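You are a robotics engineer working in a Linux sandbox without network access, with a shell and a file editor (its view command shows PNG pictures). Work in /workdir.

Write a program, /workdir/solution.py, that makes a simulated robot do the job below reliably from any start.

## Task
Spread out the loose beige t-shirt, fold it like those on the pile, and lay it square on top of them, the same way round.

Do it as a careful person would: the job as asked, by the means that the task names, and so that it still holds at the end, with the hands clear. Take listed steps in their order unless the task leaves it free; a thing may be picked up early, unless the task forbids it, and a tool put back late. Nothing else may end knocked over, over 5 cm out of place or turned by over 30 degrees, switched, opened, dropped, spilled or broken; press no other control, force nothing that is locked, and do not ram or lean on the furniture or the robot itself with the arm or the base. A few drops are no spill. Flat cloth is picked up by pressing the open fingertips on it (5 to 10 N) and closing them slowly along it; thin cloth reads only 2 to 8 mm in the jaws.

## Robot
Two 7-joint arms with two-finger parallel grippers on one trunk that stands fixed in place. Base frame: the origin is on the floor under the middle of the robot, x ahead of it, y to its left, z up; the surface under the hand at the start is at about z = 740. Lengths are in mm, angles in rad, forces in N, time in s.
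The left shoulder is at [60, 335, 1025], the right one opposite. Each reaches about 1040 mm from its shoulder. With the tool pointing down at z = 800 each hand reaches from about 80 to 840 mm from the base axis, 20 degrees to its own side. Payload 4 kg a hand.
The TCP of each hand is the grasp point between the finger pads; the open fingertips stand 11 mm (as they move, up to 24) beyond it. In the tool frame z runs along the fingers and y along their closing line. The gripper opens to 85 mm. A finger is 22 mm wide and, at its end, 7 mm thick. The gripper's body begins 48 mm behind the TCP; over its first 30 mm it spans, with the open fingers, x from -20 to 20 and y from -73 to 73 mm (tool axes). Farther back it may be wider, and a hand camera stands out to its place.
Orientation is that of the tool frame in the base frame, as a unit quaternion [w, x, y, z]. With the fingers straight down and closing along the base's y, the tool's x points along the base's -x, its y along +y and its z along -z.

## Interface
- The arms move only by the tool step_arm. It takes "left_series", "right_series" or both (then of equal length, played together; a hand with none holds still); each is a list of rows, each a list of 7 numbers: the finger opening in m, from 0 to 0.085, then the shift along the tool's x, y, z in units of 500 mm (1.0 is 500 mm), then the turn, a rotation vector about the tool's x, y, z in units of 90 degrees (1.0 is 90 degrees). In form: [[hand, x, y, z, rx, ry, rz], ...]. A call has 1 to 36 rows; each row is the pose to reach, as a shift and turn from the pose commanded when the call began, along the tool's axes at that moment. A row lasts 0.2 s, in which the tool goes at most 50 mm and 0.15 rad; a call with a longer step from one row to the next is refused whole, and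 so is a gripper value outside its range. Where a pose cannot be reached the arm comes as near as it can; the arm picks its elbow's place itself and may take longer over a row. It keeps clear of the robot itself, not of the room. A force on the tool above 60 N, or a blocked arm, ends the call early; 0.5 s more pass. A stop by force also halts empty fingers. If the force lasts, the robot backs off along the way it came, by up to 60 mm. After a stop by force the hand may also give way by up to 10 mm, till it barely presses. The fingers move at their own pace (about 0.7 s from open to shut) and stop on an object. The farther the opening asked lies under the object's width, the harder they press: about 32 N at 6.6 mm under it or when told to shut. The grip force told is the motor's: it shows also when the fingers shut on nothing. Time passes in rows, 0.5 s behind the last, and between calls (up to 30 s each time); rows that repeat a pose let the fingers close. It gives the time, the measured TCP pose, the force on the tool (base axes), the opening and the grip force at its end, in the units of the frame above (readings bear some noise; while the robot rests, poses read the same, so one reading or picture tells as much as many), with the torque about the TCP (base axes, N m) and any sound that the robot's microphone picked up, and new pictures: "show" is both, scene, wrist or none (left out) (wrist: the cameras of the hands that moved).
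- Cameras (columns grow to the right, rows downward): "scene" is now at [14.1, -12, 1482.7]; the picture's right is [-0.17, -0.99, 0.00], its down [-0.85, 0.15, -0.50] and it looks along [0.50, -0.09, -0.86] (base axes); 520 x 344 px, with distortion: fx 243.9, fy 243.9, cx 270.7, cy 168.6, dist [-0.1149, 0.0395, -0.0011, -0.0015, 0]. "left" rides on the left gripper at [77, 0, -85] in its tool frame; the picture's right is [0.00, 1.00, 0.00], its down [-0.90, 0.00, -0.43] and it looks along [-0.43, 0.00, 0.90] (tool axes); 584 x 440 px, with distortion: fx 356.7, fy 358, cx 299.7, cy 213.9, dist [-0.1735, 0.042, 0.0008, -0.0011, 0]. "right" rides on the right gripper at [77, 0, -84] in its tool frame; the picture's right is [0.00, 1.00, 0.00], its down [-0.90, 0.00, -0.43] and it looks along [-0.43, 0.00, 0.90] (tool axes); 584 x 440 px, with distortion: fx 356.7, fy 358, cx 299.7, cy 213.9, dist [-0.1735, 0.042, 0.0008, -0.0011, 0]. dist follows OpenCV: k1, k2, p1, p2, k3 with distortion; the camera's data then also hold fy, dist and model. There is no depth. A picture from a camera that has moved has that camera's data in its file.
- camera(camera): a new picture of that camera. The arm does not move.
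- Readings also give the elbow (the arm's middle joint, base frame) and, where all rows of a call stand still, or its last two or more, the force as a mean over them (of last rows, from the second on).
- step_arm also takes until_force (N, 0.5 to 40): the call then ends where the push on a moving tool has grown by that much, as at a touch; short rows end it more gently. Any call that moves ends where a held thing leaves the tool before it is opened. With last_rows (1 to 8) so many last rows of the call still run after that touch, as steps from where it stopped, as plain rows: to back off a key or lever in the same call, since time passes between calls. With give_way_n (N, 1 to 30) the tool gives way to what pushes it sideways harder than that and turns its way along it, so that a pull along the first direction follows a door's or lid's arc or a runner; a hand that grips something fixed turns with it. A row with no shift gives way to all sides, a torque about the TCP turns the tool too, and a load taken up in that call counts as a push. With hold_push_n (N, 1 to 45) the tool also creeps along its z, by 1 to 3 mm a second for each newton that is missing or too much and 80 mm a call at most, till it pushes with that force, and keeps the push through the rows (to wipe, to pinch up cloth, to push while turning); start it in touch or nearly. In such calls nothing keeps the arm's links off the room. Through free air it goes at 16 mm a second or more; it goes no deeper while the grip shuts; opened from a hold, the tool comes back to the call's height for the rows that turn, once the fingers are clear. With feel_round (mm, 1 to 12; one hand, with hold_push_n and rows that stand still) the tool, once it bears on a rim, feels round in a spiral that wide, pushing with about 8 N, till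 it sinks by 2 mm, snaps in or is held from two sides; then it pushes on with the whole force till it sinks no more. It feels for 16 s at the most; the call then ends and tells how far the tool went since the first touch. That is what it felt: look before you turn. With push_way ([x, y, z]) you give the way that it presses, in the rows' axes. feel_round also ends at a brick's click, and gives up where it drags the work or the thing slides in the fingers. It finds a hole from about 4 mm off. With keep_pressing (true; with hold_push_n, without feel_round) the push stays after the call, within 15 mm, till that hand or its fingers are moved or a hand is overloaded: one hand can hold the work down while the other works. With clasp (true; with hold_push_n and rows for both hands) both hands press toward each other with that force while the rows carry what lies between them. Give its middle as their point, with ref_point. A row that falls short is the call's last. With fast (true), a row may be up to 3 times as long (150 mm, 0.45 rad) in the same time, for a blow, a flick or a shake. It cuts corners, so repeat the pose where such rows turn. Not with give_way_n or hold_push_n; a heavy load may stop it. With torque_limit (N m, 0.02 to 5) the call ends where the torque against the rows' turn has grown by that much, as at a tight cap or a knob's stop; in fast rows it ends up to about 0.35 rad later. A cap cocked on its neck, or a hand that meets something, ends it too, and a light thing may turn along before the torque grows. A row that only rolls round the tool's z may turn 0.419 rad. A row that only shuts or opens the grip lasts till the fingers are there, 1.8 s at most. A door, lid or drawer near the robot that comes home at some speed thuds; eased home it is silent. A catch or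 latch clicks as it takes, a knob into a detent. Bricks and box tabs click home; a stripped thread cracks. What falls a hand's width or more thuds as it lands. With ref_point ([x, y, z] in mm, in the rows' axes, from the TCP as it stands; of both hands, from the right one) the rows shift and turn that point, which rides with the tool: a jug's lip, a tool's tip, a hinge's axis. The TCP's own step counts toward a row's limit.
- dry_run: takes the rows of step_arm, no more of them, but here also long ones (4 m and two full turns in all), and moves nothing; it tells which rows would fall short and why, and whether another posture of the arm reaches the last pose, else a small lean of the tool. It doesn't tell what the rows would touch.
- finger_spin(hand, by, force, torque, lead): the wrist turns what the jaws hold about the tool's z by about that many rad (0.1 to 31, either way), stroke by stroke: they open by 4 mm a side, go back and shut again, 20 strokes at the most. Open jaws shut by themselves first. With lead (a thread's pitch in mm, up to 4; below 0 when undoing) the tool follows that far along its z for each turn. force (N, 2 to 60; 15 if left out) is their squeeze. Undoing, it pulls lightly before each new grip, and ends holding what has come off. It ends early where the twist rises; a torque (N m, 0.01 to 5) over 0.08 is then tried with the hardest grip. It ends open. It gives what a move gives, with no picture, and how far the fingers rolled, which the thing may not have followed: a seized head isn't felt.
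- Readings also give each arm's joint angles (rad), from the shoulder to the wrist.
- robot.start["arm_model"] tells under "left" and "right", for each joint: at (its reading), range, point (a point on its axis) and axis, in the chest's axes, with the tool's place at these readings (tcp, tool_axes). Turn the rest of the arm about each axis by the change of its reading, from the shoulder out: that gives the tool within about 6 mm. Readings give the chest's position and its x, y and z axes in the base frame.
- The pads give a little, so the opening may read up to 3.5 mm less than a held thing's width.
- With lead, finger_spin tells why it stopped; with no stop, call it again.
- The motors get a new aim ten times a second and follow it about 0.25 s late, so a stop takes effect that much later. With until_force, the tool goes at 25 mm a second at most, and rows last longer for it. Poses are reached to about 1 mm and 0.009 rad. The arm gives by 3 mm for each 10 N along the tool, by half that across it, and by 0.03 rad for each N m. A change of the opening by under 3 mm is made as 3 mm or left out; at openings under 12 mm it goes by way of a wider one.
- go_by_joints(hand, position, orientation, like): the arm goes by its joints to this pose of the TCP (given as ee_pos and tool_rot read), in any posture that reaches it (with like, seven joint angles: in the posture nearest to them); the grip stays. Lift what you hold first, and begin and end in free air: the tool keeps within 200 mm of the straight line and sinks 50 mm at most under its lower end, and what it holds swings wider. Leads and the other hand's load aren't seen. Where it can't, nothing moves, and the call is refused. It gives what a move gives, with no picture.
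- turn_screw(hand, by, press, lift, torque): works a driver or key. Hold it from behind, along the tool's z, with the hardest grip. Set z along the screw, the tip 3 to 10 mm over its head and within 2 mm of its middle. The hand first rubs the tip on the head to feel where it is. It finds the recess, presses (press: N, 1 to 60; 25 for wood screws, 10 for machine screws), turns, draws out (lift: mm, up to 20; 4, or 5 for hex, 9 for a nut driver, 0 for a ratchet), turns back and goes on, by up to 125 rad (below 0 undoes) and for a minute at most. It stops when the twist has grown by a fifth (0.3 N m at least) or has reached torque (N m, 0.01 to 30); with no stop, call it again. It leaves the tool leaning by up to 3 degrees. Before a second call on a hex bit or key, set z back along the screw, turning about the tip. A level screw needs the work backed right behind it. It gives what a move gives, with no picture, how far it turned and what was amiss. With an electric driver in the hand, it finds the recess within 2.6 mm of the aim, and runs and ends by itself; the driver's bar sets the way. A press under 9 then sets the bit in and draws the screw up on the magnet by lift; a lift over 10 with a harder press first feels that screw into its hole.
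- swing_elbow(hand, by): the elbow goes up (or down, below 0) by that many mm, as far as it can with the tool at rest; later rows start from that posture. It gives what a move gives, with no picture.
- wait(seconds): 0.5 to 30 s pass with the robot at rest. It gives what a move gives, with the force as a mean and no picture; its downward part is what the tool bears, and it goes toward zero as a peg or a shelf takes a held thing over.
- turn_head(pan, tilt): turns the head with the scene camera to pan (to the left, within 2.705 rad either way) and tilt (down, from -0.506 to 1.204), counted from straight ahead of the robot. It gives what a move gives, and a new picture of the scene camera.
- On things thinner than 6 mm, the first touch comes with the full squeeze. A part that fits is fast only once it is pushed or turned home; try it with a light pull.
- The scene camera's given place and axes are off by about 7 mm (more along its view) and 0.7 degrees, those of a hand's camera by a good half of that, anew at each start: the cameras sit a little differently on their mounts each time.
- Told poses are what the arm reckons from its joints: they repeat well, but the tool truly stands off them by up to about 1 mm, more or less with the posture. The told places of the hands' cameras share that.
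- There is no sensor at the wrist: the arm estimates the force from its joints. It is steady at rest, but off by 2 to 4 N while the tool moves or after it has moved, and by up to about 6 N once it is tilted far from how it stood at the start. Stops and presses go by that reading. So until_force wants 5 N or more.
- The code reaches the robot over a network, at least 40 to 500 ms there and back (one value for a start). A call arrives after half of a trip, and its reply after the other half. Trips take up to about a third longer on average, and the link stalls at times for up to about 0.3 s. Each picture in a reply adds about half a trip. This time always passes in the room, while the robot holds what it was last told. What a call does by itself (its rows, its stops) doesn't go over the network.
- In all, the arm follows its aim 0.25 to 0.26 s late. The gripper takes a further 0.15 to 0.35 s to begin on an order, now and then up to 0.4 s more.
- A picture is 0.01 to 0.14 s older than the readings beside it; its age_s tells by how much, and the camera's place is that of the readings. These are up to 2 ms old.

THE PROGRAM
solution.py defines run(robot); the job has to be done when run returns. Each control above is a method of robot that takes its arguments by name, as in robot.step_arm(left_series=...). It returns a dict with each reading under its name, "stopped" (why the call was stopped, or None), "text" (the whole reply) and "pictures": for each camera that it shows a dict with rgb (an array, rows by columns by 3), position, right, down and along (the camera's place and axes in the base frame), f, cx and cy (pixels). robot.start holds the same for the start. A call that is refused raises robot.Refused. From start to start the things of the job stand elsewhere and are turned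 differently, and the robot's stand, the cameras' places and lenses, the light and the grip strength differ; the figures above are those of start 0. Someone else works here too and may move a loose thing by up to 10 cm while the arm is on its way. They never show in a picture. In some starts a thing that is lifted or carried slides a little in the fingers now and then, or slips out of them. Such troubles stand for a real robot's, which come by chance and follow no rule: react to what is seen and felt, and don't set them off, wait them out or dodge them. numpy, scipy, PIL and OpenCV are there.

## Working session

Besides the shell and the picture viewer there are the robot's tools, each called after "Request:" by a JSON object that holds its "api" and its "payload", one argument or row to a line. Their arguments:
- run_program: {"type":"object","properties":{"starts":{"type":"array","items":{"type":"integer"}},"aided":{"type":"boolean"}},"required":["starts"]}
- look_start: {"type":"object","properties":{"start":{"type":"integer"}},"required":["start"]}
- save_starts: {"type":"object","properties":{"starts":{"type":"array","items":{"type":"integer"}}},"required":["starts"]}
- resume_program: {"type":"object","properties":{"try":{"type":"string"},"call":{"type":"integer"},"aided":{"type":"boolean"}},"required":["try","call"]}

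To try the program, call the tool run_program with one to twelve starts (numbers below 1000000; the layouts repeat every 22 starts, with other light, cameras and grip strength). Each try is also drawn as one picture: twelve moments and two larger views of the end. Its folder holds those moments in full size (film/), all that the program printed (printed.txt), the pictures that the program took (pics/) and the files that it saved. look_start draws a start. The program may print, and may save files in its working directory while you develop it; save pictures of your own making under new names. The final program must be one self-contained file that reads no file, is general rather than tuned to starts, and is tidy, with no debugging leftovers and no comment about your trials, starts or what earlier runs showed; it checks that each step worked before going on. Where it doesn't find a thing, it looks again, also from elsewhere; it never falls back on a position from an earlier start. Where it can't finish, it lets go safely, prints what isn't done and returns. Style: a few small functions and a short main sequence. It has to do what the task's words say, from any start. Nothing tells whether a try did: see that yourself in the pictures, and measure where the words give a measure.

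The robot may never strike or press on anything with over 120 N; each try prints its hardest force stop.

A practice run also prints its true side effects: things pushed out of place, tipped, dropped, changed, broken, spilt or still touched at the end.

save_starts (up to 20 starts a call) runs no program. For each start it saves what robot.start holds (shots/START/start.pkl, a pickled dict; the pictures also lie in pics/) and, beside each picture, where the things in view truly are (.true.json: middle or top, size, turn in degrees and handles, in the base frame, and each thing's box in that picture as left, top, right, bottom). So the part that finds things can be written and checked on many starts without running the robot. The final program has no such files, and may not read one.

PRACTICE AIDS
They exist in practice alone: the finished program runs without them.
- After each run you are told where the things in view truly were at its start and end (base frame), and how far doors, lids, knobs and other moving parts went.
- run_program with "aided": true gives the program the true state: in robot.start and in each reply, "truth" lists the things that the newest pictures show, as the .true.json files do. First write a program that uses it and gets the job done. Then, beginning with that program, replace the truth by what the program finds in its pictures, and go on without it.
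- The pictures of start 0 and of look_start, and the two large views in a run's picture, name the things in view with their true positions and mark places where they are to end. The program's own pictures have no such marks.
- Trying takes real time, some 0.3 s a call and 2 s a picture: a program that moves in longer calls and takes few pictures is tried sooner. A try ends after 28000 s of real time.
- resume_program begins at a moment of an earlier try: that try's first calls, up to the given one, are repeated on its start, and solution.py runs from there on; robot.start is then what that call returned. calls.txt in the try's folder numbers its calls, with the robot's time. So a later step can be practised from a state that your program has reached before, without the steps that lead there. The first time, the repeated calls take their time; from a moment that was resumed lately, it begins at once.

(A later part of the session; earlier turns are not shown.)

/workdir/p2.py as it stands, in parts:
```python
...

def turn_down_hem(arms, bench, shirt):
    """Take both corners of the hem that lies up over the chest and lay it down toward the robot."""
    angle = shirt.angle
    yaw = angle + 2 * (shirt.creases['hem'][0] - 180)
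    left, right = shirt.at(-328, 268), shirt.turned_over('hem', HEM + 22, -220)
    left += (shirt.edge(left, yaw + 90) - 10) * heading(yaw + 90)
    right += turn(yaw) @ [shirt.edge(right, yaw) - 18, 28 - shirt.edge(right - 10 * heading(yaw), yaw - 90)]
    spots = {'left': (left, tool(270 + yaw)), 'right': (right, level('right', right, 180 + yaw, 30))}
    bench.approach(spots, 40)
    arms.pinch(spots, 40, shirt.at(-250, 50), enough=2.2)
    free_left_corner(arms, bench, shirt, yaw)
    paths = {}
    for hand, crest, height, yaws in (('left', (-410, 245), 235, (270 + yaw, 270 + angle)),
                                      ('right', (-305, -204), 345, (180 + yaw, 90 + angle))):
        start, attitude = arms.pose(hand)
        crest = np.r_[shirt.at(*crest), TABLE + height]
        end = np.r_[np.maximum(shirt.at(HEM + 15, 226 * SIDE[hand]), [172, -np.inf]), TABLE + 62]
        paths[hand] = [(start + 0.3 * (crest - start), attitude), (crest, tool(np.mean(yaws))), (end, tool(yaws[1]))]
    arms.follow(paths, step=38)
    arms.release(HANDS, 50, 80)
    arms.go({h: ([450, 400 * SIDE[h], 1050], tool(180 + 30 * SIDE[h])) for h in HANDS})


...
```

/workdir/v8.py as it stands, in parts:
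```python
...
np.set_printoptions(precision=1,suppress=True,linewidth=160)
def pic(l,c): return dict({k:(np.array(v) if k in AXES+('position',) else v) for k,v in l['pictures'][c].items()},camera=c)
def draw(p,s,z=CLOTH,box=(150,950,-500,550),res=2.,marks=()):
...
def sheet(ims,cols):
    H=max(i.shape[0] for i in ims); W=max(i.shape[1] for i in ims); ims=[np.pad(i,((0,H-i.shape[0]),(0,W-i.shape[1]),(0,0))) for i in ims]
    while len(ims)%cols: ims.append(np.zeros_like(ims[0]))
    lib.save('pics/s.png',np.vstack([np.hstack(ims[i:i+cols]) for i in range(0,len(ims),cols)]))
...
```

View /workdir/pics/s.png

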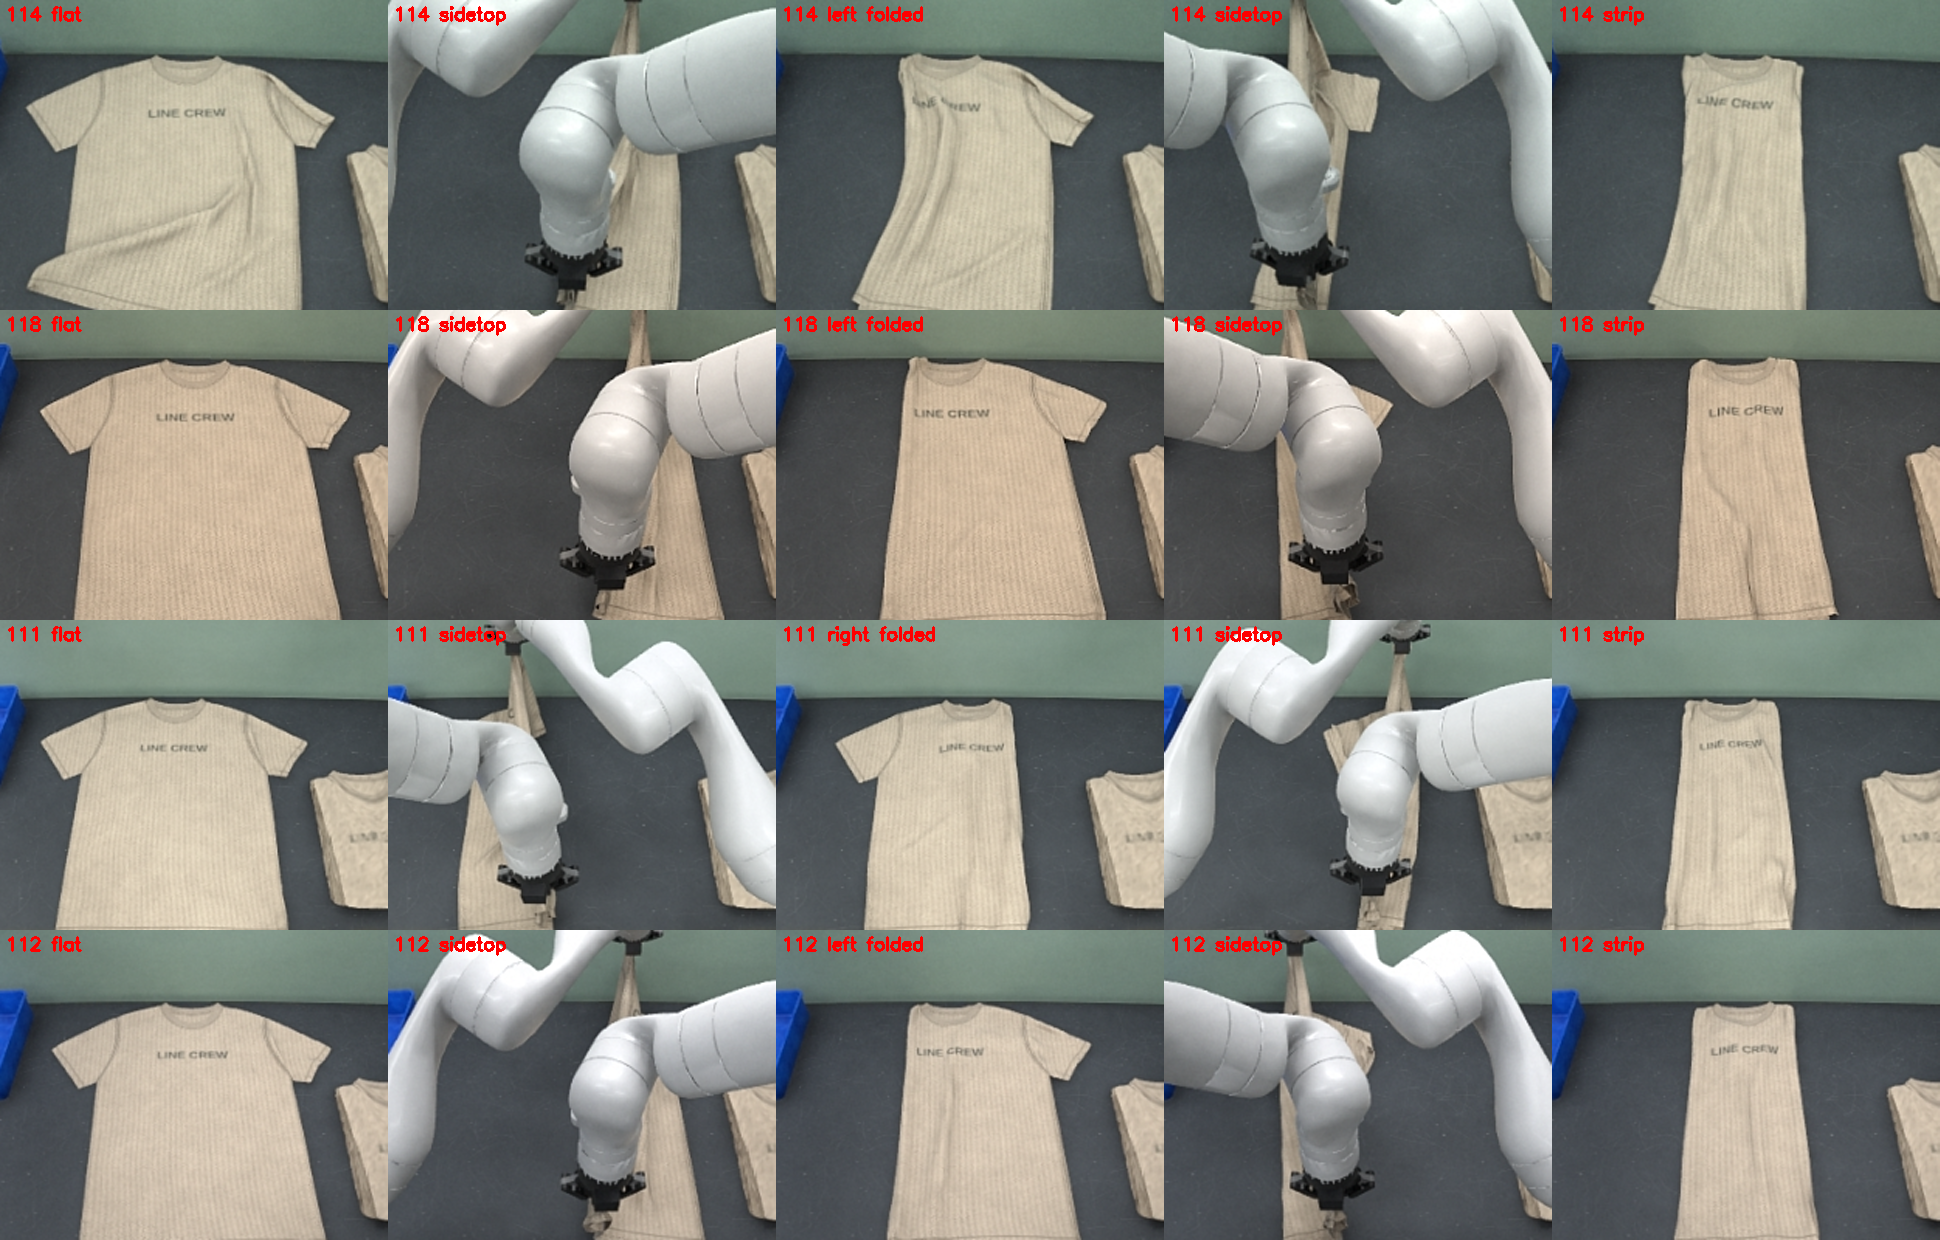

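```bash
cd /workdir && for k in 114 112; do sed 's/J\[[^]]*\]//g' runs/030_start$k/log.txt | grep -E "turn_down_hem|SEE hem" | cut -c1-150 | sed 's/turn_down_hem//'; done | head -42; for r in runs/02[27]_* runs/030_*; do echo -n "${r##*t}:$(grep 'SEE flat' $r/log.txt | awk '{printf "%s/", $3}') "; done; python - <<'E'
from v8 import *
ims=[]
for k in (114,112):
    L=pickle.load(open(f'runs/030_start{k}/log.pkl','rb'))
    for l in L:
        if l['tag']=='hem up' or l['tag']=='flat' or 'turn_down_hem' in l['tag']:
            for c,p in l['pictures'].items():
                im=cv2.resize(p['rgb'][40:280,110:430] if c=='scene' else p['rgb'],(400,300)); cv2.putText(im,f"{k} {l['tag'][-20:]}",(5,20),0,.6,(255,0,0),2); ims.append(im)
sheet(ims,5)
E
```

```text
SEE hem up 6.9 [822.1 -14.9] 3.6 {'hem': 329} far 896.0 top 764.0 pile [ 418.3 -494.5] [362.3 281.9] 0.7
[37] .approach.hover t=90.4 real=4 l:[481, 226, 816] F[0, 2, -1] g40.0  r:[863, -71, 819] F[1, 0, 2] g39.5  
[38] .pinch.press.hover t=92.2 real=7 l:[480, 228, 771] F[0, 1, -1] g40.0  r:[861, -72, 772] F[-1, 1, 2] g39.5  
[39] .pinch.press.grip t=93.6 real=10 l:[481, 226, 765] F[-1, 2, 6] g40.0  r:[862, -72, 767] F[-2, 0, 4] g39.5  
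[40] .pinch.grip t=99.2 real=70 l:[483, 225, 766] F[1, 2, 7] g4.0  r:[864, -69, 766] F[-3, 0, 7] g3.5  
[41] .free_left_corner._shift.shift t=102.5 real=45 l:[341, 220, 783] F[2, 1, 0] g3.5  r:[722, -75, 851] F[1, 2, 1] g3.2  
[42] .free_left_corner.release.grip t=103.8 real=15 l:[341, 220, 783] F[2, 1, 0] g40.5  r:[723, -75, 851] F[1, 2, 1] g3.2  
[43] .free_left_corner.release._shift.shift t=104.8 real=11 l:[341, 220, 853] F[1, 0, -1] g40.5  r:[723, -75, 851] F[1, 1, 1] g3.2  
[44] .free_left_corner.hover t=106.5 real=20 l:[513, 303, 939] F[1, 1, 0] g0.0  r:[723, -75, 851] F[0, 1, 2] g3.2  
[45] .free_left_corner.hover t=107.9 real=14 l:[474, 274, 815] F[1, 1, 0] g49.5  r:[722, -75, 851] F[1, 1, 2] g3.2  
[46] .free_left_corner.pinch.press.hover t=109.6 real=42 l:[475, 275, 772] F[0, 1, 1] g49.5  r:[722, -75, 851] F[0, 1, 2] g3.2  
[47] .free_left_corner.pinch.press.grip t=111.0 real=25 l:[474, 276, 763] F[-1, 1, 4] g50.0  r:[722, -75, 851] F[1, 1, 2] g3.2  
[48] .free_left_corner.pinch.grip t=116.5 real=66 l:[474, 274, 766] F[-3, 0, 9] g4.5  r:[722, -75, 851] F[0, 1, 1] g3.2  
[49]  t=122.3 real=75 l:[173, 171, 798] F[2, 1, -1] g4.0  r:[179, -283, 802] F[1, -1, 0] g3.2  
[50] .release.grip t=123.7 real=17 l:[173, 171, 798] F[2, 1, -1] g50.0  r:[178, -284, 802] F[0, -2, 0] g50.5  
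[51] .release._shift.shift t=124.7 real=9 l:[173, 172, 878] F[0, 2, -1] g50.0  r:[178, -284, 882] F[0, -2, 2] g50.5  
[52]  t=128.3 real=32 l:[451, 400, 1049] F[2, 0, -2] g50.0  r:[450, -399, 1048] F[0, 0, -1] g50.5  
SEE hem up 6.2 [825.1 -14.5] 2.6 {'hem': 331} far 898.0 top 768.0 pile [ 420.8 -491.9] [360.5 280. ] 0.9
[37] .approach.hover t=93.6 real=4 l:[483, 240, 814] F[0, -1, 0] g40.0  r:[856, -63, 816] F[-1, 0, -1] g40.9  
[38] .pinch.press.hover t=95.3 real=4 l:[485, 240, 772] F[0, 0, 0] g40.0  r:[858, -65, 771] F[0, 0, -1] g40.9  
[39] .pinch.press.grip t=96.7 real=10 l:[486, 239, 765] F[0, 1, 7] g40.0  r:[860, -64, 766] F[-2, -1, 4] g40.9  
[40] .pinch.grip t=102.3 real=90 l:[488, 238, 766] F[2, 0, 7] g3.2  r:[860, -60, 768] F[-3, 2, 6] g4.0  
[41] .free_left_corner._shift.shift t=104.8 real=37 l:[346, 231, 785] F[1, -1, -1] g3.2  r:[718, -70, 853] F[0, 0, 0] g4.0  
[42] .free_left_corner.release.grip t=106.2 real=17 l:[346, 232, 784] F[0, 0, -1] g40.3  r:[719, -70, 852] F[0, 0, 1] g4.0  
[43] .free_left_corner.release._shift.shift t=107.2 real=24 l:[345, 232, 854] F[0, -1, 1] g40.3  r:[719, -70, 852] F[1, 0, 1] g4.0  
[44] .free_left_corner.hover t=108.8 real=38 l:[509, 306, 940] F[2, 0, 0] g0.0  r:[719, -70, 853] F[1, 0, 1] g4.0  
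[45] .free_left_corner.hover t=110.1 real=16 l:[481, 284, 814] F[1, -1, 0] g50.0  r:[719, -70, 852] F[0, 0, 1] g4.0  
[46] .free_left_corner.pinch.press.hover t=111.7 real=15 l:[481, 283, 772] F[0, 0, 0] g50.0  r:[719, -70, 853] F[0, 0, 1] g4.0  
[47] .free_left_corner.pinch.press.grip t=113.0 real=13 l:[481, 284, 763] F[0, 1, 8] g50.4  r:[719, -70, 853] F[1, 0, 1] g4.0  
[48] .free_left_corner.pinch.grip t=115.3 real=34 l:[480, 282, 766] F[-3, -2, 9] g3.2  r:[719, -70, 853] F[0, 0, 1] g4.0  
[49]  t=121.0 real=79 l:[172, 183, 798] F[2, 0, 0] g3.2  r:[177, -271, 802] F[1, 3, 2] g4.0  
[50] .release.grip t=122.6 real=17 l:[172, 183, 798] F[2, 0, 0] g50.0  r:[177, -271, 802] F[0, 0, 2] g49.7  
[51] .release._shift.shift t=123.6 real=10 l:[172, 184, 878] F[0, -2, 1] g50.0  r:[176, -271, 882] F[0, 3, -1] g49.7  
[52]  t=126.5 real=12 l:[451, 400, 1050] F[0, 0, 1] g50.0  r:[452, -400, 1048] F[0, 1, 0] g49.7  
22:6.6/6.6/ 23:7.6/8.7/ 24:6.1/7.4/ 25: 26:7.9/7.8/ 27: 28:5.4/5.5/ 29:6.2/6.7/ 30:8.6/7.7/ 31:6.1/5.8/ 32:5.7/5.2/ 33:7.5/10.3/ 56:6.6/7.2/ 58:7.9/9.8/ 60:9.7/8.2/ 61:6.4/7.5/ 63:5.5/6.1/ 64:6.3/6.4/ 66:7.0/6.0/ 69:6.5/7.6/ 79:6.0/7.7/ 81:7.7/10.2/ 84:6.0/6.4/ 87:6.4/7.8/ 111:5.4/7.0/ 112:6.7/6.2/ 114:16.9/14.7/ 116:6.2/6.0/ 117:7.3/8.0/ 118:7.3/8.3/ 121:5.7/5.6/ 25:7.4/6.9/ 27:5.7/6.0/ 32:6.8/7.9/ 56:5.3/6.1/ 87:8.1/7.3/ 
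```

View /workdir/pics/s.png

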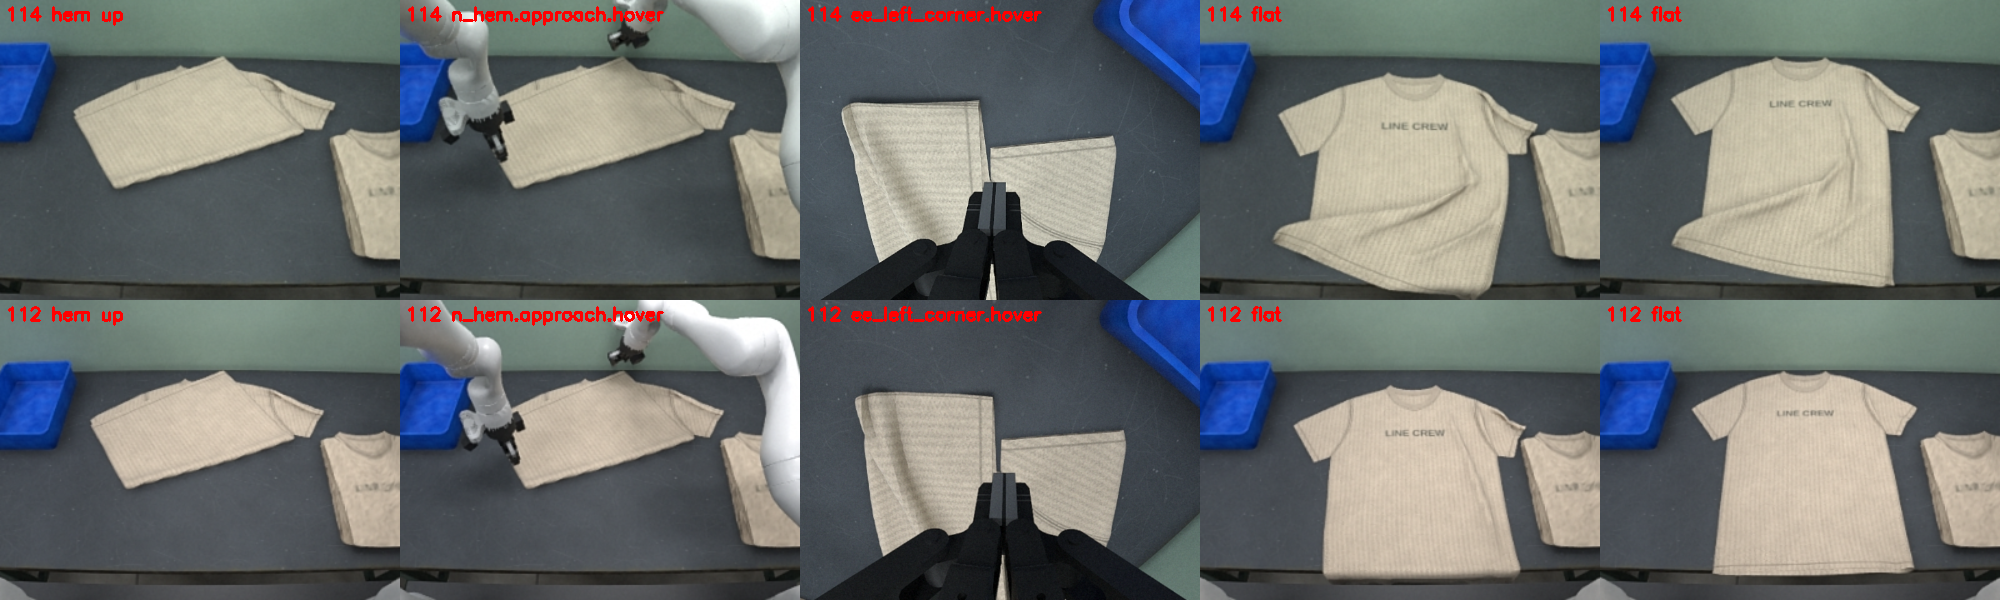

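```bash
cd /workdir && wc -l p1.py p2.py dbg.py && cat p2.py
```

```text
  269 p1.py
  479 p2.py
   45 dbg.py
  793 total


# ---------------------------------------------------------------- the arms

UP = np.array([0, 0, 1.0])
HAND_LENGTH, WRIST_NEAREST, WRIST_FARTHEST = 310, 265, 708
ELBOW_UP = [0, 0.6, 0, 1.4, 0, 1.1, 0]


def swing(lean, toward):
    """The turn that swings hanging fingertips toward a heading."""
    return Rotation.from_rotvec(np.radians(lean) * np.r_[heading(toward - 90), 0])


def tool(yaw=180, lean=0, toward=0):
    """Fingers down with the camera facing yaw - 180, their tips then swung toward a heading."""
    return swing(lean, toward) * Rotation.from_euler('z', yaw, degrees=True) * Rotation.from_quat([0, 1, 0, 0])


def shoulder(hand):
    return np.array([60, 335 * SIDE[hand], 1025.0])


def within_reach(hand, place, attitude):
    """The attitude, tilted as little as is needed to bring the wrist within the arm's reach."""
    way, fingers = place - shoulder(hand), attitude.apply(UP)
    length = np.linalg.norm(way)
    angle = np.arccos(np.clip(fingers @ way / length, -1, 1))
    cosines = (length ** 2 + HAND_LENGTH ** 2 - np.square([WRIST_NEAREST, WRIST_FARTHEST])) / (2 * HAND_LENGTH * length)
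    axis = np.cross(fingers, way)
    excess = angle - np.clip(angle, *np.arccos(np.clip(cosines, -1, 1)))
    return Rotation.from_rotvec(excess * axis / np.linalg.norm(axis)) * attitude


def level(hand, spot, yaw, lean=0):
    """An attitude that reaches the spot with both fingertips equally low, leaning about as asked."""
    for angle in sorted(range(-60, 61, 2), key=lambda a: abs(a - lean)):
        attitude = tool(yaw, angle, yaw - 180)
        wrists = np.array([[*spot, TABLE + 30], [*spot, TABLE + 70]]) - HAND_LENGTH * attitude.apply(UP)
        reach = np.linalg.norm(wrists - shoulder(hand), axis=1)
        if WRIST_NEAREST + 5 < reach.min() and reach.max() < WRIST_FARTHEST - 8:
            return attitude
    return tool(yaw, lean, yaw - 180)


def rows_between(start, goal, step):
    """Poses for the hands, one row apart, along straight lines."""
    def apart(a, b):
        return max(max(np.linalg.norm(a[h][0] - b[h][0]) / step, (a[h][1].inv() * b[h][1]).magnitude() / 0.135)
                   for h in a)

    def pose(hand, share):
        (p0, q0), (p1, q1) = start[hand], goal[hand]
        place = p0 + share * (p1 - p0)
        return place, within_reach(hand, place, q0 * Rotation.from_rotvec(share * (q0.inv() * q1).as_rotvec()))

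    rows, share, stride = [{h: pose(h, 0) for h in start}], 0, 1 / np.ceil(max(1, apart(start, goal)))
    while share < 1 - 1e-9:
        for more in min(stride, 1 - share) * 0.7 ** np.arange(20):
            row = {h: pose(h, share + more) for h in start}
            if apart(rows[-1], row) <= 1.03:
                break
        rows.append(row)
        share += more
    return rows[1:]


class Arms:
    """Moves of one or both hands; a pose is (place of the TCP, attitude)."""

    def __init__(self, robot):
        self.robot, self.state = robot, robot.start
        self.gap = {h: float(np.clip(robot.start[h + '_finger_gap'], 0, 85)) for h in HANDS}

    def pose(self, hand):
        return np.array(self.state[hand + '_ee_pos'], float), Rotation.from_quat(np.roll(self.state[hand + '_tool_rot'], -1))

    def call(self, series, **options):
        self.state = self.robot.step_arm(**{h + '_series': rows for h, rows in series.items()}, **options)
        if self.state['stopped']:
            raise Trouble(self.state['stopped'])

    def row(self, hand, place, attitude):
        p0, q0 = self.pose(hand)
        shift, spin = q0.inv().apply(place - p0) / 500, (q0.inv() * attitude).as_rotvec() / (np.pi / 2)
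        return [self.gap[hand] / 1000, *shift.tolist(), *spin.tolist()]

    def follow(self, paths, step=45, gap=None, rest=0, show='none', **options):
        """Lead the hands together through their lists of poses."""
        if gap is not None:
            self.gap.update(dict.fromkeys(paths, gap))
        stations = [{h: self.pose(h) for h in paths}]
        stations += [{h: (np.array(p, float), q) for h, (p, q) in zip(paths, poses)} for poses in zip(*paths.values())]
        rows = [row for a, b in zip(stations, stations[1:]) for row in rows_between(a, b, step)]
        rows += rows[-1:] * rest
        while rows:
            turned = [max((self.pose(h)[1].inv() * row[h][1]).magnitude() for h in paths) for row in rows[:36]]
            count = next((i for i, angle in enumerate(turned) if i and angle > 2.8), len(turned))
            now, rows = rows[:count], rows[count:]
            self.call({h: [self.row(h, *row[h]) for row in now] for h in paths}, show='none' if rows else show, **options)
            if any(np.linalg.norm((self.pose(h)[0] - now[-1][h][0])[:2]) > 25 for h in paths):
                raise Trouble('a hand fell short of its goal')

    def go(self, poses, **options):
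        self.follow({h: [pose] for h, pose in poses.items()}, **options)

    def shift(self, shifts, **options):
        """Lead the hands through lists of shifts from where they are."""
        self.follow({h: [(self.pose(h)[0] + s, self.pose(h)[1]) for s in path] for h, path in shifts.items()}, **options)

    def grip(self, hands, gap, rows=1, **options):
        self.gap.update(dict.fromkeys(hands, gap))
        self.call({h: [[gap / 1000, 0, 0, 0, 0, 0, 0]] * rows for h in hands}, show='none', **options)

    def hover(self, spots, gap, height=TABLE + 75, **options):
        """Bring the fingertips over spots, each given as (x and y, attitude)."""
        self.go({h: ([*(p - q.apply(8 * UP)[:2]), height], q) for h, (p, q) in spots.items()}, gap=gap, **options)

    def press(self, spots, gap, force):
        """Set the open fingertips on the cloth; returns the options that keep up the push."""
        dip = max(abs(q.apply([0, 0.4 * gap, 0])[2]) for _, q in spots.values())
        self.hover(spots, gap, TABLE + 31 + dip + 3 * (force < 5), step=15, rest=2)
        way = np.sum([self.pose(h)[1].inv().apply(-UP) for h in spots], 0)
        offset = np.mean([self.state[h + '_force'][2] for h in spots])
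        push = {'hold_push_n': float(np.clip(force + offset, 1, 14)), 'push_way': (way / np.linalg.norm(way)).tolist()}
        self.grip(spots, gap, rows=3 + (force >= 5), **push)
        return push

    def pinch(self, spots, gap, inward, force=7, enough=3, sweep=0):
        """Pinch up the cloth; a hand that gets too little of it tries again farther toward inward.

        With a sweep, the open fingers first slide that far inward, to scoop up an edge.
        """
        ways = {h: (inward - p) / np.linalg.norm(inward - p) for h, (p, _) in spots.items()}
        for least in (enough, enough, 1.5):
            push = self.press(spots, gap, force)
            if sweep:
                self.shift({h: [[*(sweep * ways[h]), 0]] for h in spots}, step=8, **push)
            if sweep or gap > 55:
                self.grip(spots, 28, rows=4, **push)
            self.grip(spots, 0, **push)
            missed = [h for h in spots if self.state[h + '_finger_gap'] < least]
            if not missed:
                return
            self.release(missed, gap, 45)
            spots = {h: (p + 10 * ways[h], q) for h, (p, q) in spots.items() if h in missed}
            force = min(force + 2, 10)
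            self.hover(spots, gap)
        raise Trouble('the fingers got no cloth')

    def release(self, hands, gap, rise=90):
        self.grip(hands, gap)
        self.shift({h: [rise * UP] for h in hands})

    def parked(self, hand):
        return np.array([560, 480 * SIDE[hand], 1120.0]), tool()

    def unfurl(self, hands):
        """Bring the arms, from whatever posture, out of the head's view with their elbows up."""
        for hand in sorted(hands, key=lambda h: -SIDE[h] * self.pose(h)[0][1]):
            place, attitude = self.parked(hand)
            self.state = self.robot.go_by_joints(hand=hand, position=place.tolist(), like=ELBOW_UP,
                                                 orientation=np.roll(attitude.as_quat(), 1).tolist())

    def park(self):
        """Take the hands up and out of the head's view, the nearer one first."""
        for hand in sorted(HANDS, key=lambda h: self.pose(h)[0][0]):
            place, attitude = self.pose(hand)
            if np.linalg.norm(place - self.parked(hand)[0]) > 20:
                above = np.r_[place[:2], max(place[2], TABLE + 180)]
                for rising in (attitude, tool()):
                    with suppress(Trouble):
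                        self.follow({hand: [(above, rising), self.parked(hand)]})
                        break
                self.unfurl([hand])

    def let_go(self):
        """Set down whatever cloth is held and take the hands away."""
        shut = [h for h in HANDS if self.gap[h] == 0]
        holding = [h for h in shut if self.state[h + '_finger_gap'] > 1]
        if holding:
            self.shift({h: [min(0, TABLE + 85 - self.pose(h)[0][2]) * UP] for h in holding})
        if shut:
            self.release(shut, 40, 60)
        self.park()


# ---------------------------------------------------------------- the workplace

class Bench:
    """What the cameras tell about the table, the pile and the loose shirt."""

    HEAD_POSES = ((0, 1.0), (-0.3, 1.0), (0.3, 1.0), (0, 0.8))

    def __init__(self, robot, arms):
        self.robot, self.arms = robot, arms
        self.errors = {name: np.zeros(6) for name in ('scene',) + HANDS}
        self.free = np.ones(GRID.shape[:2], bool)
        self.shapes = list(SHAPES)

    def picture(self, camera):
        """The camera's picture in the latest reply."""
        picture = self.arms.state['pictures'][camera]
        placed = {k: np.array(picture[k], float) for k in ('position',) + AXES}
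        return remounted(dict(picture, camera=camera, **placed), self.errors[camera])

    def cloth_patches(self, least):
        """Look with the head, from other angles if need be, till so many pieces of cloth show."""
        self.arms.park()
        for pan, tilt in self.HEAD_POSES:
            self.arms.state = self.robot.turn_head(pan=pan, tilt=tilt)
            self.scene = self.picture('scene')
            rgb, self.seen = top_view(self.scene, CLOTH)
            patches = patches_in(cloth_in(rgb, self.seen) & self.free)
            if len(patches) >= least:
                self.patch = patches[0]
                return patches
        raise Trouble('the shirts are not to be seen')

    def disturbed(self):
        """Whether the shirt's edges, where the arms leave them in view, have shifted since the last full look."""
        now, before = (np.dstack(np.gradient(ndimage.gaussian_filter(c.astype(np.float32), 2)))
                       for c in (cloth_in(*top_view(self.picture('scene'), CLOTH)), self.patch))
        match = cv2.matchTemplate(np.pad(now, ((60, 60), (60, 60), (0, 0))), before, cv2.TM_CCORR)
        return match[60, 60] < 0.8 * match.max()

    def hangs_level(self, drop):
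        """Whether the latest scene picture shows the cloth in the two hands ending equally far below both."""
        places = [self.arms.pose(h)[0] - [0, 15 * SIDE[h], drop] for h in HANDS]
        cloth = cloth_in(*top_view(self.picture('scene'), places[0][2]))
        ends = [np.min(GRID[cloth & (np.abs(GRID - p[:2]) < [200, 4]).all(-1), 0] - p[0], initial=200) for p in places]
        return max(ends) < 100 and np.ptp(ends) < 60

    def survey(self):
        """True up the cameras on the loose shirt, then find the table's far edge and the pile."""
        for _ in range(3):
            place = GRID[self.cloth_patches(2)[0]].mean(0)
            pictures = []
            for ahead, twist in ((130, 0), (0, 90), (-40, 0)):
                self.arms.go({h: ([*(place + [ahead, 40 + 190 * SIDE[h]]), TABLE + 340], tool(180 + twist * SIDE[h]))
                              for h in HANDS}, gap=0, show='wrist')
                pictures += [self.picture(h) for h in HANDS]
            self.arms.park()
            self.arms.state['pictures'] = self.robot.camera(camera='scene')['pictures']
            if not self.disturbed():
                break
        else:
            raise Trouble('the shirt does not lie still')
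        self.errors = mounting_errors(self.scene, pictures, place)
        loose, pile = (GRID[p].mean(0) for p in self.cloth_patches(2)[:2])
        self.far_edge = far_edge_of_table(self.scene, loose)
        picture = self.from_above(pile, TABLE + 30)
        self.top = height_of_top(self.scene, picture, pile)
        self.measure_pile(picture, pile)

    def from_above(self, place, z):
        self.arms.go({'right': ([*(place - [62, 0]), z + 500], tool(180, 15))}, gap=0, show='wrist')
        return self.picture('right')

    def measure_pile(self, picture, place):
        self.pile = Shirt(outline_near(picture, place, self.top - 6), 'folded')
        if self.pile.misfit > 12:
            raise Trouble('the pile is not to be made out')
        self.free = (np.abs((GRID - self.pile.middle()) @ turn(self.pile.angle) - [15, -25]) > self.pile.size() / 2 + 40).any(-1)

    def shirt(self):
        """The loose shirt, in the shape that fits its outline best of those it may have by now."""
        outline = outline_of(self.cloth_patches(1)[0], self.seen & self.free)
        shirt = min((Shirt(outline, shape) for shape in self.shapes), key=lambda s: s.misfit + 3 * len(s.creases))
        self.shapes = self.shapes[max(0, self.shapes.index(shirt.shape) - 2):]
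        return shirt

    def approach(self, spots, gap):
        """Hover over the spots, and make sure that nothing has been moved meanwhile."""
        self.arms.hover(spots, gap, show='scene')
        if self.disturbed():
            raise Trouble('the cloth has been moved')


# ---------------------------------------------------------------- the steps

def working_place(bench, shirt):
    """Where the neck should lie for the shirt to be spread out between the pile and the table's edges."""
    return np.array([bench.far_edge - (82 if 'hem' in shirt.creases else 45), bench.pile.middle()[1] + 495])


def slide(arms, bench, shirt):
    """Draw the shirt by its shoulders to the working place, square to the table."""
    own = {'left': (-55, 185), 'right': (-50, -150)}
    spots = {h: (shirt.at(*own[h]), tool(180, 35)) for h in HANDS}
    goal = working_place(bench, shirt)
    goal[0] += np.clip(goal[0] - shirt.neck[0], 0, 8 if 'hem' in shirt.creases else 16)
    bench.approach(spots, 40)
    push = arms.press(spots, 40, 6)
    arms.shift({h: [[*(goal + own[h] - spots[h][0]), 0]] for h in HANDS}, step=20, **push)
    arms.shift({h: [70 * UP] for h in HANDS})


def turn_out_sleeve(arms, bench, shirt):
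    """Take the sleeve that lies on the shirt by its cuff and lay it out to the side."""
    angle, cuff = shirt.angle, shirt.turned_over('sleeve', -162, -333)
    spots = {'right': (cuff, tool(angle + 166))}
    bench.approach(spots, 40)
    arms.pinch(spots, 40, shirt.turned_over('sleeve', -130, -230), force=4)
    end = np.r_[shirt.at(-141, -368), TABLE + 32]
    crest = (arms.pose('right')[0] + end) / 2 + 105 * UP
    arms.follow({'right': [(crest, tool(angle + 198, 15, 30)), (end, tool(angle + 231, 30, 30))]}, step=30)
    arms.grip(['right'], 40)
    arms.shift({'right': [[31, -25, 0], [31, -25, 70]]}, step=15)


def free_left_corner(arms, bench, shirt, yaw):
    """Draw the turned-up hem back till its left corner is off the sleeve, and take that corner."""
    way = turn(yaw) @ [-125, 65]
    arms.shift({'left': [[*(0.15 * way), 20], [*way, 20]], 'right': [[*(0.15 * way), 40], [*way, 90]]}, step=20)
    arms.release(['left'], 40, 70)
    expected = shirt.turned_over('hem', HEM, HALF_WIDTH) + way + turn(yaw) @ [-20, -30]
    arms.hover({'left': (expected, tool(270 + yaw))}, 0, TABLE + 200, show='wrist')
    outline = outline_near(bench.picture('left'), expected, CLOTH)
    outline = outline[np.linalg.norm(outline - expected, axis=1) < 70]
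    if not len(outline):
        raise Trouble('the corner of the hem is not to be seen')
    corner = outline[np.argmax(outline @ heading(yaw + 68))] + turn(yaw) @ [-14, -13]
    spots = {'left': (corner, level('left', corner, 270 + yaw))}
    arms.hover(spots, 50)
    arms.pinch(spots, 50, corner + turn(yaw) @ [-100, -100])


def turn_down_hem(arms, bench, shirt):
    """Take both corners of the hem that lies up over the chest and lay it down toward the robot."""
    angle = shirt.angle
    yaw = angle + 2 * (shirt.creases['hem'][0] - 180)
    left, right = shirt.at(-328, 268), shirt.turned_over('hem', HEM + 22, -220)
    left += (shirt.edge(left, yaw + 90) - 10) * heading(yaw + 90)
    right += turn(yaw) @ [shirt.edge(right, yaw) - 18, 28 - shirt.edge(right - 10 * heading(yaw), yaw - 90)]
    spots = {'left': (left, tool(270 + yaw)), 'right': (right, level('right', right, 180 + yaw, 30))}
    bench.approach(spots, 40)
    arms.pinch(spots, 40, shirt.at(-250, 50), enough=2.2)
    free_left_corner(arms, bench, shirt, yaw)
    paths = {}
    for hand, crest, height, yaws in (('left', (-410, 245), 235, (270 + yaw, 270 + angle)),
                                      ('right', (-305, -204), 345, (180 + yaw, 90 + angle))):
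        start, attitude = arms.pose(hand)
        crest = np.r_[shirt.at(*crest), TABLE + height]
        end = np.r_[np.maximum(shirt.at(HEM + 15, 226 * SIDE[hand]), [172, -np.inf]), TABLE + 62]
        paths[hand] = [(start + 0.3 * (crest - start), attitude), (crest, tool(np.mean(yaws))), (end, tool(yaws[1]))]
    arms.follow(paths, step=38)
    arms.release(HANDS, 50, 80)
    arms.go({h: ([450, 400 * SIDE[h], 1050], tool(180 + 30 * SIDE[h])) for h in HANDS})


def fold_side(arms, bench, shirt):
    """Lift a side by its fold line till it hangs free, and lay it back under the body."""
    width = bench.pile.size()[1]
    if shirt.shape == 'flat':
        far = 'left' if shirt.neck[1] < 0 else 'right'
        line, taper, beyond = width / 2 - 24, 0, max(25, abs(shirt.neck[1]))
    else:
        far, done = ('right', 'left') if 'left' in shirt.creases else ('left', 'right')
        line, taper, beyond = np.clip(width - 30 - shirt.creases[done][1], width / 2 - 30, width / 2 + 10), 3, 25
    side, near = SIDE[far], HANDS[far == 'left']
    ends = {far: (-45, line), near: (max(HEM + 60, 45 - shirt.creases['end'][1]), line - taper)}
    spots = {h: (shirt.at(x, side * y), 180 + shirt.angle, 35 * (h == far)) for h, (x, y) in ends.items()}
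    spots = {h: (p, level(h, p, yaw, lean)) for h, (p, yaw, lean) in spots.items()}
    arms.hover({near: spots[near]}, 66, TABLE + 160)
    bench.approach(spots, 66)
    arms.pinch(spots, 66, shirt.at(-330, side * line))
    paths = {}
    for hand, lift, taut in ((far, 230, 5), (near, 135, -7)):
        stations = ((0, -0.15 * lift, 0.25 * lift), (0, -lift, lift), (0, -lift, 0.85 * lift),
                    (taut, 0, 10), (taut, beyond, 6))
        paths[hand] = [[*(turn(shirt.angle) @ [x, side * y]), z] for x, y, z in stations]
    arms.shift(paths, step=32)
    arms.release(HANDS, 25)


def scooping(hand, angle):
    """The attitude in which a hand's outer finger gets under a side edge."""
    return tool(180 + angle, 25, angle - 90 * SIDE[hand])


def scoop(arms, bench, shirt, x, **options):
    """Take the shirt by both side edges, with all its layers, at that distance along it."""
    spots = {}
    for hand in HANDS:
        spot, outward = shirt.at(x, SIDE[hand] * shirt.creases[hand][1]), shirt.angle + 90 * SIDE[hand]
        spots[hand] = (spot + (shirt.edge(spot, outward) - 10) * heading(outward), scooping(hand, shirt.angle))
    bench.approach(spots, 50)
    arms.pinch(spots, 50, (spots['left'][0] + spots['right'][0]) / 2, force=6, **options)


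def comb_out(arms, angle):
    """Let go of the side edges, and stroke them flat on the way out."""
    arms.grip(HANDS, 30)
    arms.shift({h: [[*(out * heading(angle + 90 * SIDE[h])), up] for out, up in ((35, 5), (60, 60))] for h in HANDS}, step=15)


def fold_in_half(arms, bench, shirt):
    """Lift the strip across its middle and draw it back over its lower half, the ends staying on the table."""
    scoop(arms, bench, shirt, PEAK - bench.pile.size()[0] + 15, sweep=5)
    stations = ((30, 55), (240, 185), (230, 170), (20, 140), (-150, 100), (-235, 26), (-260, 18))
    arms.shift({h: [[*(turn(shirt.angle) @ [x, 7 * SIDE[h]]), z] for x, z in stations] for h in HANDS}, step=35)
    comb_out(arms, shirt.angle)


def lay_on_pile(arms, bench, shirt):
    """Scoop the folded shirt up below its shoulders, hem included, and lay it on the pile from its near edge on."""
    bench.measure_pile(bench.from_above(bench.pile.middle(), bench.top), bench.pile.middle())
    place, pile, top = shirt.middle(), bench.pile, bench.top
    shirt = Shirt(outline_near(bench.from_above(place, TABLE + 20), place, TABLE + 12), 'folded')
    length = shirt.creases['end'][1]
    hang = np.clip(-HEM - length - 75, length - 105, length - 70)
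    scoop(arms, bench, shirt, hang - length, sweep=22, enough=5)
    own = {h: (arms.pose(h)[0][:2] - shirt.middle()) @ turn(shirt.angle) + [0, 8 * SIDE[h]] for h in HANDS}

    def carry(over, stations, **options):
        """A station is: how far short of its place over that shirt a hand is, how high, and how far it tips the collar up."""
        arms.follow({h: [([*(over.middle() + turn(over.angle) @ (own[h] - [back, 0])), z],
                          swing(tip, over.angle) * scooping(h, over.angle))
                         for back, z, tip in stations] for h in HANDS}, step=28, **options)

    lift = [(15, TABLE + 70, 10), (0.6 * hang, TABLE + 20 + 0.85 * hang, 30), (0.7 * hang, top + 100 + hang, 38)]
    carry(shirt, lift, show='scene')
    if not bench.hangs_level(hang):
        carry(shirt, [lift[1], (15, TABLE + 100, 38), (5, TABLE + 45, 23)])
        raise Trouble('a hand does not hold all layers')
    carry(pile, [(hang - 16, top + 100 + hang, 38), (hang - 16, top + 22 + hang, 38),
                 (0.5 * hang, top + 22 + 0.7 * hang, 38), (14, top + 97, 38), (1, top + 47, 23)])
    comb_out(arms, pile.angle)


def check_pile(arms, bench):
    """Look from above whether the shirt lies within the edges of the pile."""
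    arms.park()
    pile = bench.pile
    outline = outline_near(bench.from_above(pile.middle(), bench.top + 20), pile.middle(), bench.top + 20)
    overhang = (np.abs((outline - pile.middle()) @ turn(pile.angle)) - pile.size() / 2).max()
    if overhang > 28:
        raise Trouble(f'the shirt is on the pile, but stands out by {overhang:.0f} mm')


def next_step(bench, shirt):
    if shirt.misfit > 25:
        raise Trouble('the shirt lies in a shape that I cannot work from')
    if shirt.shape in ('heaped', 'hem up', 'sleeve in', 'flat'):
        off = np.r_[shirt.neck - working_place(bench, shirt), shirt.angle]
        if (np.abs(off) > np.array([22, 35, 5]) * (2 if shirt.shape == 'hem up' else 1)).any():
            return slide
    return {'heaped': turn_out_sleeve, 'sleeve in': turn_out_sleeve, 'hem up': turn_down_hem, 'flat': fold_side,
            'left folded': fold_side, 'right folded': fold_side, 'strip': fold_in_half, 'folded': lay_on_pile}[shirt.shape]


def fold_and_pile(arms, bench):
    """Look at the shirt and do what its shape calls for, till it is on the pile."""
    for _ in range(16):
        shirt = bench.shirt()
        step = next_step(bench, shirt)
        try:
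            step(arms, bench, shirt)
            if step is lay_on_pile:
                return
        except Trouble as trouble:
            print(f'{step.__name__}: {trouble}; looking again')
            arms.let_go()
    raise Trouble(f'the shirt is still on the table ({shirt.shape})')


def run(robot):
    arms = Arms(robot)
    bench = Bench(robot, arms)
    try:
        arms.unfurl(HANDS)
        bench.survey()
        fold_and_pile(arms, bench)
        check_pile(arms, bench)
    except (Trouble, robot.Refused) as trouble:
        print(f'Not done: {trouble}')
    with suppress(Trouble, robot.Refused):
        arms.let_go()
```

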